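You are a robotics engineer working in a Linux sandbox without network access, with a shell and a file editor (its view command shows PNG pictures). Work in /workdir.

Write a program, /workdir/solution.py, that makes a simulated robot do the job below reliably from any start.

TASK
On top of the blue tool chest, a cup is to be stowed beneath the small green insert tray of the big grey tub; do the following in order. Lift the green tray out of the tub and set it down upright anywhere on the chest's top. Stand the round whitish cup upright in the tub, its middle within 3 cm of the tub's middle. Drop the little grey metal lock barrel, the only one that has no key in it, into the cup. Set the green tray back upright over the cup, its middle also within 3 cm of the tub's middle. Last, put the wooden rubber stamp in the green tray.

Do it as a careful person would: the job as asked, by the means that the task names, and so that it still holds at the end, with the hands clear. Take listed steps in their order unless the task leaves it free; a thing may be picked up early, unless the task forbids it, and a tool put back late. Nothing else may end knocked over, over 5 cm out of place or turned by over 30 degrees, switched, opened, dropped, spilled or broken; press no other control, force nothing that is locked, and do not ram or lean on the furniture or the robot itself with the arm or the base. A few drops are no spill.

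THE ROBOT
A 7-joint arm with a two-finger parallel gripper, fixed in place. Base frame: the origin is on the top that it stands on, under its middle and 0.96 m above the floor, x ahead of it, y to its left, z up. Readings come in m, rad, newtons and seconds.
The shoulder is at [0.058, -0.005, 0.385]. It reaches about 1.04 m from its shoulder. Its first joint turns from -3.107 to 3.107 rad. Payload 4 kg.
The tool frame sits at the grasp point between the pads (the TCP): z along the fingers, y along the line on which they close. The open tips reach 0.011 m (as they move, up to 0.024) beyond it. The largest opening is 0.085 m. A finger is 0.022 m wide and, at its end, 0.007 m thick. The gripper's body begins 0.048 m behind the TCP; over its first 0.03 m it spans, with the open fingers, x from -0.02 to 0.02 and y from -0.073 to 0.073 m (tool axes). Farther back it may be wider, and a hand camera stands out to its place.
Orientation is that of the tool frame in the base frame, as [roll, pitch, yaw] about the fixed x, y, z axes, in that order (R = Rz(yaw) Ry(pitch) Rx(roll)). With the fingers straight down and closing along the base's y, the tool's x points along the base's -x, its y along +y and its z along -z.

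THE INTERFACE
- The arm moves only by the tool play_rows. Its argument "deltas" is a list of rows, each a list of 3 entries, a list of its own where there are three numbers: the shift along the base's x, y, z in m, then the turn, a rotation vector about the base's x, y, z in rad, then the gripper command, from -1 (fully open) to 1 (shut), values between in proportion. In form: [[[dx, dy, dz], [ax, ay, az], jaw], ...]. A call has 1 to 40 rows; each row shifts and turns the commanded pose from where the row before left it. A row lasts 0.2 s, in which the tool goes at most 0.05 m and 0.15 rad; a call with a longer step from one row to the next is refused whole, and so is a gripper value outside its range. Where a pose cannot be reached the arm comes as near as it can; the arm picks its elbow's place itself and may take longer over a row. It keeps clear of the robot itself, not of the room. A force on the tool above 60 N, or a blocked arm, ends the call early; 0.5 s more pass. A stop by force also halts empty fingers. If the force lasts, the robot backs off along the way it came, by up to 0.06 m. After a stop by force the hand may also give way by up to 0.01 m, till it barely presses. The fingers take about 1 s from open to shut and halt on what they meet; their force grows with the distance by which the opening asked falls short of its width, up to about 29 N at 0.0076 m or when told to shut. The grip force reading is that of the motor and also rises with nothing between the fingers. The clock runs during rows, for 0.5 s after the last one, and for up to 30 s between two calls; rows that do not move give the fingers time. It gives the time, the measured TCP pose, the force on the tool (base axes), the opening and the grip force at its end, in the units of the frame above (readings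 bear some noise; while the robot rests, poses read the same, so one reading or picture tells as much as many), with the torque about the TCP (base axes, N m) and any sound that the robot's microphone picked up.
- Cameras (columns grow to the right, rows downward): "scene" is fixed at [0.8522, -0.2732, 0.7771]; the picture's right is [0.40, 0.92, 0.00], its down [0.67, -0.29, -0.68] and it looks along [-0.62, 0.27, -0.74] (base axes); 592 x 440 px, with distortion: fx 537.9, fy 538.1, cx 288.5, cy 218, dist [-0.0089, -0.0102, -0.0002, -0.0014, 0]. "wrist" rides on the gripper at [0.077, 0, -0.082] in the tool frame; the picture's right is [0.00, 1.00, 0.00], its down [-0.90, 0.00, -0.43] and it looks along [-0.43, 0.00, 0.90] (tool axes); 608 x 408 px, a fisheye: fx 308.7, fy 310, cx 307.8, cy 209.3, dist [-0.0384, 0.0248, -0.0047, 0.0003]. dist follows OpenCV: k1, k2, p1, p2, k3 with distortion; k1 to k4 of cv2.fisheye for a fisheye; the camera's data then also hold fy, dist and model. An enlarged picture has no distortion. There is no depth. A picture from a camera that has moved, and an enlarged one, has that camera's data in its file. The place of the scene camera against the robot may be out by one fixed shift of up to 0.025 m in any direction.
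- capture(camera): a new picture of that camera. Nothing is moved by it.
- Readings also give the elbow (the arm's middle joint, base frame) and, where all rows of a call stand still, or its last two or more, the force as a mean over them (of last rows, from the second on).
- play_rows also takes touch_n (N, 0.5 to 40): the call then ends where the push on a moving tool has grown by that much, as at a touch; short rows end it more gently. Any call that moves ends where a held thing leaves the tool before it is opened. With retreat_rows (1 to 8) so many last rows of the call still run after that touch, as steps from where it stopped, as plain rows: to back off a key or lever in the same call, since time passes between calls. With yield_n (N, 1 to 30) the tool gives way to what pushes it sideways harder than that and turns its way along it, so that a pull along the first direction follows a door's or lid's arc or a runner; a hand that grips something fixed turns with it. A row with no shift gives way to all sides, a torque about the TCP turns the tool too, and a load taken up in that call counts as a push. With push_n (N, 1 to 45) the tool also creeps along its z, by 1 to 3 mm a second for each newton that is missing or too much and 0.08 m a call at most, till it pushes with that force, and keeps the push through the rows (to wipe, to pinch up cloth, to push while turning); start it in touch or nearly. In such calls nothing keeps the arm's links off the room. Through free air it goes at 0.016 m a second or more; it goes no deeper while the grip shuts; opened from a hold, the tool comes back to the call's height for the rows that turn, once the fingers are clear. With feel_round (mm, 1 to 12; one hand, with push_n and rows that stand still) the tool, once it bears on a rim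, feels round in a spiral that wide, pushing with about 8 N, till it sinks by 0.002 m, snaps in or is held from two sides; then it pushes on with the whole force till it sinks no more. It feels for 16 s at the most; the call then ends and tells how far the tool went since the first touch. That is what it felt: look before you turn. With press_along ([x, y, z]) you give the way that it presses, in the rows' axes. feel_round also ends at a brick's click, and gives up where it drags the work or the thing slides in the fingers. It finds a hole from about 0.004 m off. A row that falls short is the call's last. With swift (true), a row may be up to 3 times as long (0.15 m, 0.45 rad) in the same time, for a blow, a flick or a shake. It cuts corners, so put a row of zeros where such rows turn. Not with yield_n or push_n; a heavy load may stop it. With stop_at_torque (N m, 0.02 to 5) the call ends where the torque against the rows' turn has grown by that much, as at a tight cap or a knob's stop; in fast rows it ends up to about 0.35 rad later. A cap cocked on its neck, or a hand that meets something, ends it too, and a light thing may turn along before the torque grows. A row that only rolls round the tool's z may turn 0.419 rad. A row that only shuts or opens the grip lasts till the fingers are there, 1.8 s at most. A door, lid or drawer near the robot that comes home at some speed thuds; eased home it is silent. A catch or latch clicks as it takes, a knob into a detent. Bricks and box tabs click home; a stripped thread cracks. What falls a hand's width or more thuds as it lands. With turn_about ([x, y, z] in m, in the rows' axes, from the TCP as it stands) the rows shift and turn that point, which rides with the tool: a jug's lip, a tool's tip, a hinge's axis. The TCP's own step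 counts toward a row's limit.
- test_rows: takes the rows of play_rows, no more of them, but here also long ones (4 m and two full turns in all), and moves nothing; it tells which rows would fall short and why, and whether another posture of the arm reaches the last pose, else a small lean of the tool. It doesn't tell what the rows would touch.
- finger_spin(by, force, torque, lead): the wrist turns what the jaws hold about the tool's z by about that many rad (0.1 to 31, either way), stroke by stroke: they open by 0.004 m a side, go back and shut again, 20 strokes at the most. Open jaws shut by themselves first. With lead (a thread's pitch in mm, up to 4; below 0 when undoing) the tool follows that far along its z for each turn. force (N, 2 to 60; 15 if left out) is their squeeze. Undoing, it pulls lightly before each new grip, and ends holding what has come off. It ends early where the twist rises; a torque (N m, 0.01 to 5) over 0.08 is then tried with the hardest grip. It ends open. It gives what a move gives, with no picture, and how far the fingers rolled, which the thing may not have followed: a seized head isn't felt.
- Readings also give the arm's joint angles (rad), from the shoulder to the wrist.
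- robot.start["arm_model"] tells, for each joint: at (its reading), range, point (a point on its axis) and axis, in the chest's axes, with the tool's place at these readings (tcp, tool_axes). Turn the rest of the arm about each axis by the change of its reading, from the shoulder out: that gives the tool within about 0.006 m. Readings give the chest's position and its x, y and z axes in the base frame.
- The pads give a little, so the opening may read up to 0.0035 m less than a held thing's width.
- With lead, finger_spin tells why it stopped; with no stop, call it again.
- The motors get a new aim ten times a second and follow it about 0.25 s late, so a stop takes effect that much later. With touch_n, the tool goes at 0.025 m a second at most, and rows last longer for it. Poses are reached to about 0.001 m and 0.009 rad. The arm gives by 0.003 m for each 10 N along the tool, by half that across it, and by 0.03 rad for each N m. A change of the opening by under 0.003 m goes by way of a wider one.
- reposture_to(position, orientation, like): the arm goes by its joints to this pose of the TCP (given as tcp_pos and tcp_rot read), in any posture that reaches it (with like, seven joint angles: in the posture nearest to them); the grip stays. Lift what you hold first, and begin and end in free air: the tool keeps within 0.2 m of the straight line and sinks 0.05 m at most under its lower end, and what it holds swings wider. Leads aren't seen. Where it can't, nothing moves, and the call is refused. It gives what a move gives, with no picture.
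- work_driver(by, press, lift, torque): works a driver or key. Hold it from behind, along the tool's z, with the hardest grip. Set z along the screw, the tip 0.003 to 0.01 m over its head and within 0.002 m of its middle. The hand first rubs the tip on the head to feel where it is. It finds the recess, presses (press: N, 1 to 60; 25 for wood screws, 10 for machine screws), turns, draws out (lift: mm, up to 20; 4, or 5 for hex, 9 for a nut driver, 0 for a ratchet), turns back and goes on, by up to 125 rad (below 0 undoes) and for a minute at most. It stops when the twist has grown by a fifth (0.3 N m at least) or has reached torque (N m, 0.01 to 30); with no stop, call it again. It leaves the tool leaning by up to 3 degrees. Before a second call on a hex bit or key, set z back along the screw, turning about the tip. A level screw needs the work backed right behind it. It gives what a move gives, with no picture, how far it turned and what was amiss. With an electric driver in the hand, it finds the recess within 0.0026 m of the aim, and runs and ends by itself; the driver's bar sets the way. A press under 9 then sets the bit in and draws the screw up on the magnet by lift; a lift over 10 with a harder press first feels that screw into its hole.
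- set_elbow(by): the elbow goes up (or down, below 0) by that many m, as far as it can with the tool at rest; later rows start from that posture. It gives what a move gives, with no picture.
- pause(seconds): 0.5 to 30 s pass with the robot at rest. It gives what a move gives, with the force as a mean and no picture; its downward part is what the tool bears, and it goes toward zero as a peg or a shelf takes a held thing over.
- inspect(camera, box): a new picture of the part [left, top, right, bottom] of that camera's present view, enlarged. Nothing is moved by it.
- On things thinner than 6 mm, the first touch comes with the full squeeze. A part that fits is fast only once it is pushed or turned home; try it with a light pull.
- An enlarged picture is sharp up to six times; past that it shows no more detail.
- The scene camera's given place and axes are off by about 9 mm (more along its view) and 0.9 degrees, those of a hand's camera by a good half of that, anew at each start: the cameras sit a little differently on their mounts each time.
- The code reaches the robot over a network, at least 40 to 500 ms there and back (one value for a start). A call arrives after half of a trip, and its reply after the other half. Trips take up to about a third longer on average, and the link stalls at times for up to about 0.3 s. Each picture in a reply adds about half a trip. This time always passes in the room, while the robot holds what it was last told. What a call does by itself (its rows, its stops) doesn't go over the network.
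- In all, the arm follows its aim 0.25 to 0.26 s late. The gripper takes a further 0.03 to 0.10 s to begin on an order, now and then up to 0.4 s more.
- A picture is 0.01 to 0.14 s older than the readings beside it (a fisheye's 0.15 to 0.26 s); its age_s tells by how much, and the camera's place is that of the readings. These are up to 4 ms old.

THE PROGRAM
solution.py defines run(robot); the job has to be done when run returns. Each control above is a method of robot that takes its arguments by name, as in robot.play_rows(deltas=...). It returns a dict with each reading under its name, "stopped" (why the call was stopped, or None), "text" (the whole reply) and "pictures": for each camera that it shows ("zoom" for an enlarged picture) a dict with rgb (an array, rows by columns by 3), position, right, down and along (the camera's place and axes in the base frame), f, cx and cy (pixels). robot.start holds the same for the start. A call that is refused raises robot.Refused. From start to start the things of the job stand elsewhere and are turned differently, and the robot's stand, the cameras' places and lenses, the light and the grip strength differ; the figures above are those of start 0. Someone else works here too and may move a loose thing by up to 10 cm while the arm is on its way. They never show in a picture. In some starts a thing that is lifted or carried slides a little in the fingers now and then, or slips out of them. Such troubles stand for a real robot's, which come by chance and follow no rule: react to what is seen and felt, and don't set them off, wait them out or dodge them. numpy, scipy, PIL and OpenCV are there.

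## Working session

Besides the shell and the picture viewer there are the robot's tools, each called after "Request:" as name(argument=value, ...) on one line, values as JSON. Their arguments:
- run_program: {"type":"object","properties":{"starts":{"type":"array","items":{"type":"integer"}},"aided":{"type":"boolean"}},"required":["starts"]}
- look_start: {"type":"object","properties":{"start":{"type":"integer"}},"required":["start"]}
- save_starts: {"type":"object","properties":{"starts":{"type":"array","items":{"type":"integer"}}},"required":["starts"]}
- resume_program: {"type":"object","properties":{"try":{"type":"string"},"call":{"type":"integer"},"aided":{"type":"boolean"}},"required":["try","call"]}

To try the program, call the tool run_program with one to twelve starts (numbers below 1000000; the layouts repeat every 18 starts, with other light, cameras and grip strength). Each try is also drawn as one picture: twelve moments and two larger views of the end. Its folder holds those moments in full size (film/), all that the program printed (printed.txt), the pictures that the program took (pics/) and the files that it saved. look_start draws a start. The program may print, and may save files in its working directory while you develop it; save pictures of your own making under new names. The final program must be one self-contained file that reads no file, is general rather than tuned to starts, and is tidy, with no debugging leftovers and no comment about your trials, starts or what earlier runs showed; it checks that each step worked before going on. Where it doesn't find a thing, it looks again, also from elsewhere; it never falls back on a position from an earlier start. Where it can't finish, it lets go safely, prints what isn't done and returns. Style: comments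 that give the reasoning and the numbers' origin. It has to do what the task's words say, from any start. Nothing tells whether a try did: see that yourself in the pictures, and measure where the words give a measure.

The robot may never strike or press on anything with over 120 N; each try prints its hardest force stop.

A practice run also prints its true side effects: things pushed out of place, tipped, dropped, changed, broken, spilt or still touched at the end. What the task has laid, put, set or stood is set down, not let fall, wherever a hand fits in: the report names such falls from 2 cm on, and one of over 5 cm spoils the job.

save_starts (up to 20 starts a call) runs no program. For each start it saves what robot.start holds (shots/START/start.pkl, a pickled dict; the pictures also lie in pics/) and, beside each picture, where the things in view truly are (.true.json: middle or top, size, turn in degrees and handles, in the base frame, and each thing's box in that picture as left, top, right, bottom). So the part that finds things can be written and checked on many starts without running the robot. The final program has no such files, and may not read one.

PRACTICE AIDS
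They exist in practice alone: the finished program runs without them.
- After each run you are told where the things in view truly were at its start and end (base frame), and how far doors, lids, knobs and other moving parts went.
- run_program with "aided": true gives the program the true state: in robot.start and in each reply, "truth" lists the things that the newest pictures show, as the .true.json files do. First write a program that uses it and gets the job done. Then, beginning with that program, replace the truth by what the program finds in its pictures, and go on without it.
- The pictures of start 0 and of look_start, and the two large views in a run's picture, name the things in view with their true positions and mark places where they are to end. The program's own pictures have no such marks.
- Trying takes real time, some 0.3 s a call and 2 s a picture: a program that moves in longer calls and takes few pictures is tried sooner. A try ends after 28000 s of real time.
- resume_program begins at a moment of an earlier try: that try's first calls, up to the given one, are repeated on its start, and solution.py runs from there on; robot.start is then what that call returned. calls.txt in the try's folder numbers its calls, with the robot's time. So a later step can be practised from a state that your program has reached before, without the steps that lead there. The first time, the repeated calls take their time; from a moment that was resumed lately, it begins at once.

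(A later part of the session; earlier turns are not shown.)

```bash
cd /workdir && ls && wc -l src/*.py && cat src/f_job.py
```

```text
dev
pics
runs
shots
solution.py
src
start0
  237 src/a_geometry.py
  433 src/b_seeing.py
   92 src/c_barrel.py
  241 src/d_planning.py
   74 src/e_arm.py
  450 src/f_job.py
 1527 total


# ---------------------------------------------------------------- looking round

def camera_over(place, heading, height):
    """The upright tool pose that puts the hand camera (77 mm out along the tool's x) over a place."""
    return pose([*place[:2], height], turn(heading * Z) @ DOWN) @ pose(-0.077 * X)


class Workplace:
    """What is known of the chest's top, and the ways of finding it out and getting about over it."""

    def __init__(self, arm):
        self.arm = arm
        self.mount, self.grey = np.zeros(6), None
        self.places = {}  # the last known pose of each thing, also while it is hidden
        self.found = set()  # the things whose places the last look round has confirmed
        self.barrel_holder = None

    def points_of(self, but=()):
        """Surface points of all that the hand or a carried thing has to keep clear of."""
        shapes = dict(SHAPES, tub=TUB)
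        return np.vstack(STAND_PARTS + [apply(at, LIP if name == "chest" else shapes[name].skin)
                                        for name, at in self.places.items() if name not in but])

    def travel(self, tool, opening):
        """Take the empty hand there with its tips above the tub's height, wherever things may have got to."""
        self.arm.opening = opening
        heights = np.maximum(skyline(self.points_of()), TUB_HEIGHT) + 0.015
        tools = route(self.arm.tool, tool, hand_skin(opening), heights)
        self.arm.move(tools[:-1:2] + [tools[-1], tool])

    def look(self):
        picture = self.arm.robot.capture(camera="wrist")["pictures"]["wrist"]
        view = View(picture, self.arm.tool, self.arm.reading["width"], self.mount)
        view.find_clear_part()
        return view

    def look_from(self, tool):
        self.travel(tool, FULL_OPENING)  # wide open, the fingers hide the least
        return self.look()

    def sort_pixels(self, views):
        for view in views:
            view.find_hues(self.grey)
            view.sort_pixels(self.places["tub"], self.places["chest"])

    def lookouts(self):
        """Two places that show the tub's inside and the mat beside it, then four more to look again from.

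        The camera looks 25 degrees back under the hand and sees only 13 degrees the other way, so it
        stands near the far edge of what it is to show.
        """
        tub, chest = self.places["tub"], self.places["chest"]
        across = chest[:3, 1] * np.sign(chest[:3, 1] @ (chest - tub)[:3, 3])
        heading, ahead = np.arctan2(across[1], across[0]), chest[:3, 0]
        side = chest[:3, 3] + ahead * (ahead @ (tub - chest)[:3, 3]) + across * (CHEST_HALF[1] - 0.04)
        lookouts = [camera_over(tub[:3, 3] - 0.05 * across, heading + np.pi, 0.28), camera_over(side, heading, 0.28),
                    camera_over(tub[:3, 3] + 0.1 * ahead, yaw_of(chest), 0.25),
                    camera_over(side + 0.12 * ahead - 0.07 * across, yaw_of(chest), 0.25)]
        cup = self.places.get("cup", tub)
        return lookouts + [camera_over(cup[:3, 3] + 0.02 * across, heading, 0.2),
                           camera_over(side - 0.1 * ahead, heading, 0.22)]

    def get_bearings(self):
        """Find tub and chest, calibrate the camera on the tub, and take stock."""
        # From 0.4 m up the camera covers some 0.5 m by 0.8 m, so these sweep the space before the robot.
        for place in ((0.5, 0), (0.5, 0.15), (0.5, -0.25), (0.4, 0.3), (0.7, 0)):
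            views = [self.look_from(camera_over(place, 0, 0.32))]
            if self.settle_on(views, *calibrate_height(views[0])):
                views += [self.look_from(tool) for tool in self.lookouts()[2::-1]]
                if self.settle_on(views, *calibrate_sideways(views, self.places["tub"], self.mount)):
                    return self.look_round(views)
            self.places.clear()
        raise Stuck("the tub was not found")

    def settle_on(self, views, tub, mount, quality):
        """Take over a calibration if it is good, and find the chest with it; gives whether it was good."""
        if quality < TUB_SEEN:
            return False
        self.mount, self.grey = mount, tub_grey(views, tub)
        for view in views:
            view.find_hues(self.grey)
        self.places.update(tub=tub, chest=search_chest(views))
        return True

    def look_round(self, views=None, closely=False):
        """Find everything anew; after trouble, or while a thing is missing or has fallen, look from more places."""
        views = views or [self.look_from(tool) for tool in
                          sorted(self.lookouts()[:2], key=lambda tool: gap_xy(tool, self.arm.tool))]
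        self.take_stock(views)
        for first in (2, 4):
            fallen = any(not stands(self.places[name]) for name in self.found - {"barrel"})
            if len(self.found) < len(SHAPES) or (first == 2 and (closely or fallen or self.barrel_holder == "tub")):
                views += [self.look_from(tool) for tool in filter(in_reach, self.lookouts()[first:first + 2])]
                self.take_stock(views)

    def take_stock(self, views):
        tub, _, quality = fit_tub(views, self.places["tub"], self.mount, calibrate=False)
        if quality < TUB_SEEN:
            moved, _, better = fit_tub(views, search_tub(views), self.mount, calibrate=False)
            tub = moved if better > quality else tub
        self.places["tub"] = tub
        self.sort_pixels(views)
        # What the tray was put over cannot be seen; that the tray still rests at its height vouches for it.
        vouched = self.found & {"cup", "barrel"} if self.barrel_holder == "cup" else self.found & {"cup"}
        self.found = set()
        self.find("tray", views)
        if self.tray_on_cup():
            self.found |= vouched
        for name in ("cup", "stamp"):
            if name not in self.found:
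                self.find(name, views)
        if "barrel" not in self.found:
            self.find_barrel(views)

    def find(self, name, views):
        at, quality = refit_thing(name, views, self.places[name]) if stands(self.places.get(name)) else (None, 0.0)
        if quality < SURE_FIT:
            at, quality = max((at, quality), search_thing(name, views, self.places), key=lambda fit: fit[1])
        if quality > FAIR_FIT:
            self.places[name] = at
            self.found.add(name)

    def find_barrel(self, views):
        holders = ["chest", "tub"] + [name for name in self.found & {"tray", "cup"} if stands(self.places[name])]
        at, score, holder = max(((*spot_barrel(views, holder, self.places, LYING + STANDING), holder)
                                 for holder in holders), key=lambda spot: spot[1])
        if score > BARREL_SEEN:
            self.places["barrel"], self.barrel_holder = at, holder
            self.found.add("barrel")

    def check_on(self, name):
        """Look at a thing from where the hand is now; gives how far it is from where it was thought to be."""
        view, before = self.look(), self.places[name]
        self.sort_pixels([view])
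        if name == "barrel":
            bare = bare_floor(view, self.barrel_holder, self.places).astype(np.float32)
            if sample(bare, view.project(apply(before, SHAPES[name].skin))).mean() < 0.85:
                return 0.0  # hidden from here; the closing fingers will tell
            at, score = spot_barrel([view], self.barrel_holder, self.places, STANDING if stands(before) else LYING)
            there = score > BARREL_SEEN
        else:
            at, quality = refit_thing(name, [view], before)
            there = quality > FAIR_FIT
            # One close view leaves a fallen thing's pose partly open, so the pose from several stays while it fits.
            still = fit_quality(sightings_near(name, [view], before), before)
            if not stands(before) and still > max(FAIR_FIT, quality - 0.1):
                return 0.0
        if not there:
            raise Trouble("it is no longer where it was seen")
        self.places[name] = at
        return cKDTree(apply(before, SHAPES[name].corners)).query(apply(at, SHAPES[name].corners))[0].max()

    def rests_at(self, name, height):
        return name in self.found and abs(SHAPES[name].lowest(self.places[name]) - height) < 0.004

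    def tray_on_cup(self):
        cup, tray = self.places.get("cup"), self.places.get("tray")
        return (stands(cup) and stands(tray) and self.rests_at("tray", SHAPES["cup"].highest(cup))
                and gap_xy(cup, tray) < CUP_RADIUS)

    def in_tray(self, name):
        if not {name, "tray"} <= self.found:
            return False
        over_floor = SHAPES[name].lowest(np.linalg.inv(self.places["tray"]) @ self.places[name]) - FLOORS["tray"][0]
        return lies_over(self.places[name][:3, 3], "tray", self.places) and abs(over_floor) < 0.012


# ---------------------------------------------------------------- the job

class Job:
    SLIDE = 0.025  # a thing can sink this far in the fingers and still be held
    # The task allows 3 cm; what is left over covers the 4 mm that the camera may be out, several times.
    CUP_OFF, TRAY_OFF = 0.015, 0.02
    ROUNDS = 10  # for one step; a fallen cup alone can take four: clear, carry, roll up, centre

    def __init__(self, robot):
        self.arm = Arm(robot)
        self.place = Workplace(self.arm)
        self.set_down = set()  # the things that the hand has last let go of standing on something
        self.failed = {name: [] for name in SHAPES}  # grips that came to nothing

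    # ------------------------------------------------------------ what holds

    def tray_parked(self):
        return "tray" in self.set_down and self.place.rests_at("tray", 0) and stands(self.place.places["tray"])

    def centred(self, name, allowed):
        places = self.place.places
        return name in self.set_down and stands(places[name]) and gap_xy(places[name], places["tub"]) < allowed

    def cup_stowed(self):
        return self.place.rests_at("cup", FLOOR) and self.centred("cup", self.CUP_OFF)

    def barrel_in_cup(self):
        return "barrel" in self.place.found and self.place.barrel_holder == "cup"

    def tray_covers(self):
        return self.place.tray_on_cup() and self.centred("tray", self.TRAY_OFF)

    def stamp_stowed(self):
        return "stamp" in self.set_down and self.place.in_tray("stamp")

    def steps_left(self):
        """The steps from the first that does not hold on, each as its words, its thing and its goals."""
        steps = [("set the tray down on the chest", "tray", self.aside),
                 ("stand the cup in the tub", "cup", self.into_tub),
                 ("drop the barrel into the cup", "barrel", self.into_cup),
                 ("set the tray over the cup", "tray", self.onto_cup),
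                 ("put the stamp in the tray", "stamp", self.into_tray)]
        holds = [self.tray_parked() or (self.cup_stowed() and self.barrel_in_cup()),
                 self.cup_stowed(), self.barrel_in_cup(), self.tray_covers(), self.stamp_stowed(), False]
        return steps[holds.index(False):]

    # ------------------------------------------------------------ goals: each gives a function of the grip

    def turned(self, axes, count):
        return [turn((yaw_of(self.place.places["tub"]) + 2 * np.pi * k / count) * Z) @ axes for k in range(count)]

    def aside(self, name):
        """On the bare mat: upright, or if no grip allows that, as it lies, for a better grip next time."""
        at, chest, others = self.place.places[name], self.place.places["chest"], self.place.points_of(but=[name])
        spots = []
        if name != "barrel":
            spots += free_spots(name, self.turned(np.eye(3), 4 if name == "tray" else 12), at[:3, 3], chest, others)
        if name != "tray" and not stands(at):
            spots += [(spot, cost + 3)
                      for spot, cost in free_spots(name, self.turned(at[:3, :3], 8), at[:3, 3], chest, others)]
        return lambda grip: spots

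    def into_tub(self, name):
        """Upright in the middle. Held by its ends, the cup is laid lengthwise instead, with room to tip it up."""
        middle = self.place.places["tub"][:3, 3] * [1, 1, 0]

        def goals(grip):
            if grip.width < CUP_RADIUS:
                return [(pose(middle + (FLOOR + SHAPES[name].height / 2) * Z, axes), 0)
                        for axes in self.turned(np.eye(3), 24)]
            lying = [axes @ grip.held[:3, :3].T for axes in self.turned(turn(np.pi / 2 * Z) @ DOWN, 2)]
            return [(pose(middle + (FLOOR + CUP_RADIUS) * Z + 0.04 * axes[:, 2], axes), 2) for axes in lying]
        return goals

    def into_cup(self, name):
        """Fingers straight down, as deep in the cup as they fit, so that the barrel cannot bounce out."""
        middle, heights = self.place.places["cup"][:2, 3], np.arange(0.045, 0.07, 0.004)
        tools = [(pose([*middle, z], axes), 50 * (z - heights[0])) for axes in self.turned(DOWN, 8) for z in heights]
        return lambda grip: [(tool @ np.linalg.inv(grip.held), cost) for tool, cost in tools]

    def onto_cup(self, name):
        cup = self.place.places["cup"]
        middle = [*cup[:2, 3], SHAPES["cup"].highest(cup) + SHAPES[name].height / 2]
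        return lambda grip: [(pose(middle, axes), 0) for axes in self.turned(np.eye(3), 2)]

    def into_tray(self, name):
        """Over the cup, where it cannot tip the tray. A stamp that has fallen over is laid in lengthwise."""
        places, at = self.place.places, self.place.places[name]
        if stands(at):
            attitudes = self.turned(np.eye(3), 12)
        else:
            attitudes = self.turned(turn(-np.arctan2(at[1, 2], at[0, 2]) * Z) @ at[:3, :3], 2)
        floor = [*(places["tray"][:2, 3] + places["cup"][:2, 3]) / 2, SHAPES["tray"].lowest(places["tray"]) + FLOOR]
        return lambda grip: [(pose(floor - SHAPES[name].lowest(pose(axes=axes)) * Z, axes), 0) for axes in attitudes]

    # ------------------------------------------------------------ moving one thing

    def plan(self, name, goals, without=None):
        """The best grip and goal that the arm's own model also finds in reach, or None."""
        places, others = self.place.places, self.place.points_of(but=[name, without])
        holder = places["tub"]
        if self.place.in_tray(name):
            # The light tray gives way to a finger that comes down its flared wall, so only its rim counts.
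            holder = places["tray"]
            others = others[others[:, 2] > SHAPES["tray"].highest(holder) - 0.003]
        options = plans(name, places[name], holder, goals(name), others, self.failed[name])
        for grip, goal in itertools.islice(options, 12):
            stops = [self.arm.tool, hover_over(grip.tool), grip.tool, goal @ grip.held]
            stops = [np.r_[arm_terms(stop), stop[2, 3]] for stop in stops]
            tools = [tool_from(terms[:-1], terms[-1])
                     for start, end in zip(stops, stops[1:]) for terms in np.linspace(start, end, 9)[1:]]
            if self.arm.can_follow(tools):
                return grip, goal
        return None

    def approach(self, name, goals, planned):
        """Bring the open fingers round the thing, looking at it on the way. Gives the grip and the goal."""
        for _ in range(4):
            grip, goal = planned
            self.place.travel(hover_over(grip.tool), grip.opening)
            if self.place.check_on(name) < 0.004:
                break
            planned = self.plan(name, goals)
            if planned is None:
                raise Trouble("no grip fits where it is now")
        else:
            raise Trouble("it does not keep still")
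        # The first stage ends with the tips a finger's breadth short of the thing.
        ahead = within(grip.tool, apply(self.place.places[name], SHAPES[name].skin))[:, 2].min()
        short = min(tip_reach(grip.opening) + 0.012 - ahead, np.linalg.norm((self.arm.tool - grip.tool)[:3, 3]))
        if self.arm.feel(backed_off(grip.tool, short)):
            raise Trouble("the hand touched something on its way down")
        if self.place.check_on(name) > 0.006:
            raise Trouble("it has been moved")
        if self.arm.feel(grip.tool) and np.linalg.norm((self.arm.tool - grip.tool)[:3, 3]) > 0.004:
            self.failed[name].append(grip.tool)
            raise Trouble("the fingers touched something before they were round it")
        return grip, goal

    def close_on(self, name, grip):
        self.arm.set_fingers(0)
        width = self.arm.reading["width"]
        least = 2 * BARREL_RADIUS if name == "barrel" else grip.width  # taken askew, it may turn in line
        if not max(Arm.EMPTY, least - 0.009) < width < grip.width + 0.009:
            self.arm.set_fingers(grip.opening)
            self.failed[name].append(grip.tool)
            raise Trouble(f"the fingers closed to {width * 1000:.0f} mm, not {grip.width * 1000:.0f} mm")
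        self.arm.holding = True
        self.set_down.discard(name)

    def lift_off(self, name, grip):
        """Raise it by a centimetre, and out from under the tub's lip if it stands that close."""
        tub, points = self.place.places["tub"], apply(self.place.places[name], SHAPES[name].skin)
        beside = outside_by(within(tub, points), *TUB_RIM)
        away = np.zeros(3)
        if self.place.rests_at(name, 0) and 0 < beside.mean() and beside.min() < 0.006:
            nearest = points[beside.argmin()]
            outward = [outside_by(within(tub, nearest + 1e-4 * axis), *TUB_RIM) - beside.min() for axis in (X, Y, Z)]
            away = np.array(outward) / 1e-4 * (0.006 - beside.min())
        return shifted(grip.tool, away + 0.01 * Z)

    def deliver(self, name, grip, start, goal, falls):
        """Carry the thing over the goal and lower it. Gives whether it has arrived there."""
        tool = goal @ grip.held
        load = within(grip.held, SHAPES[name].skin[::5])
        heights = skyline(self.place.points_of(but=[name])) + 0.01
        # The load is reckoned as if it had already slid as far down as it can.
        tools = route(start, tool, np.vstack([hand_skin(grip.width), load + self.SLIDE * Z]), heights)
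        self.arm.move([start] + tools[:-1:2] + tools[-1:])
        if falls:
            return not self.arm.feel(tool) or self.arm.tool[2, 3] < tool[2, 3] + 0.01
        return self.arm.feel(shifted(tool, -0.012 * Z)) and self.arm.tool[2, 3] < tool[2, 3] + self.SLIDE + 0.005

    def move_thing(self, name, goals, planned):
        grip, goal = self.approach(name, goals, planned)
        self.close_on(name, grip)
        origin, opening = self.place.places[name], release_opening(name, grip)
        arrived = self.deliver(name, grip, self.lift_off(name, grip), goal, falls=goals == self.into_cup)
        if not arrived:
            goal = grip.tool @ np.linalg.inv(grip.held)
            self.deliver(name, grip, shifted(self.arm.tool, 0.01 * Z), goal, falls=False)
        self.arm.set_fingers(opening)
        self.place.places[name] = goal if arrived else origin
        if not arrived:
            raise Trouble("its place was not as it had looked, so it was put back")
        self.set_down.add(name)
        self.arm.move([hover_over(self.arm.tool)])

    def right_cup(self, tools):
        self.place.travel(hover_over(tools[0]), 0)
        if self.place.check_on("cup") > 0.006:
            raise Trouble("it has rolled on")
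        touched = self.arm.feel(shifted(tools[0], -0.005 * Z))
        sunk = self.arm.tool[2, 3] - tools[0][2, 3]
        if not touched or sunk > 0.008:
            raise Trouble("it was not under the fingers")
        self.set_down.discard("cup")
        self.arm.play(self.arm.rows([shifted(tool, sunk * Z) for tool in tools[1:-1]], 0.005, 0.05), push_n=2)
        self.arm.move([tools[-1], hover_over(tools[-1])])

    def withdraw(self):
        """Whatever went wrong: lower what is held till it rests, let go, and draw the fingers out."""
        if self.arm.holding:
            with contextlib.suppress(Slipped):
                self.arm.feel(shifted(self.arm.tool, -self.arm.tool[2, 3] * Z))
                self.arm.set_fingers(min(FULL_OPENING, self.arm.reading["width"] + 0.02))
        for _ in range(2):  # the robot may report a slip one move late, which cuts that move short
            with contextlib.suppress(Slipped):
                return self.arm.play(self.arm.rows([hover_over(self.arm.tool)], 0.015, 0.1))

    # ------------------------------------------------------------ one round

    def first_to_move(self, name, goals):
        """The thing itself, unless another lies in the tray that is to be moved, or strays in the tub."""
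        places, found = self.place.places, self.place.found
        for other in sorted(found - {name} - ({"barrel"} if self.barrel_in_cup() else set())):
            stray = other != "cup" and lies_over(places[other][:3, 3], "tub", places)
            if (name == "tray" and self.place.in_tray(other)) or (stray and goals in (self.into_tub, self.onto_cup)):
                name = other
                break
        # Against the cup's outside, the barrel is half hidden and out of the fingers' reach.
        if name == "barrel" and "cup" in found and gap_xy(places["barrel"], places["cup"]) < CUP_RADIUS + 0.02:
            return "cup"
        return name

    def work_on(self, name, goals):
        """Do the step; where it cannot be done as things lie, move something so that it can."""
        places = self.place.places
        if name not in self.place.found:
            raise Trouble("it is nowhere to be seen")
        # Rolling the cup up needs the hold of the tub's floor: on the mat its foot slides away.
        at = places[name]
        if name == "cup" and abs(tilt_of(at) - np.pi / 2) < 0.15 and lies_over(at[:3, 3], "tub", places):
            tools = righting_way(at, self.place.points_of(but=[name]))
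            if tools:
                print("First the cup is stood up.")
                return self.right_cup(tools)
        first = self.first_to_move(name, goals)
        planned = self.plan(name, goals) if first == name else None
        if planned:
            return self.move_thing(name, goals, planned)
        for thing in itertools.chain([first], self.crowding(first)):
            planned = self.plan(thing, self.aside)
            if planned:
                print(f"First the {thing} is set aside.")
                return self.move_thing(thing, self.aside, planned)
        raise Trouble("no grip has room")

    def crowding(self, name):
        """The neighbours without which there would be a grip on the thing."""
        for other in sorted(self.place.found - {name, "barrel"}):
            if not (other == "tray" and self.place.in_tray(name)) and self.plan(name, self.aside, without=other):
                yield other

    def carry_out(self):
        self.place.get_bearings()
        rounds = Counter()
        while self.steps_left():
            words, name, goals = self.steps_left()[0]
            rounds[words] += 1
            if rounds[words] > self.ROUNDS:
                raise Stuck(f"{self.ROUNDS} rounds did not suffice to {words}")
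            print(f"Step: {words}.")
            try:
                self.work_on(name, goals)
                self.place.look_round()
            except Trouble as trouble:
                print(f"That did not work: {trouble}.")
                self.withdraw()
                self.place.look_round(closely=True)


def run(robot):
    job = Job(robot)
    try:
        job.carry_out()
        print("Done: the cup with the barrel is under the tray, and the stamp is in the tray.")
    except (Stuck, Trouble, robot.Refused) as reason:
        with contextlib.suppress(Trouble, robot.Refused):
            job.withdraw()
        print(f"Stopped: {reason}. Not done: {'; '.join(words for words, _, _ in job.steps_left())}.")
```

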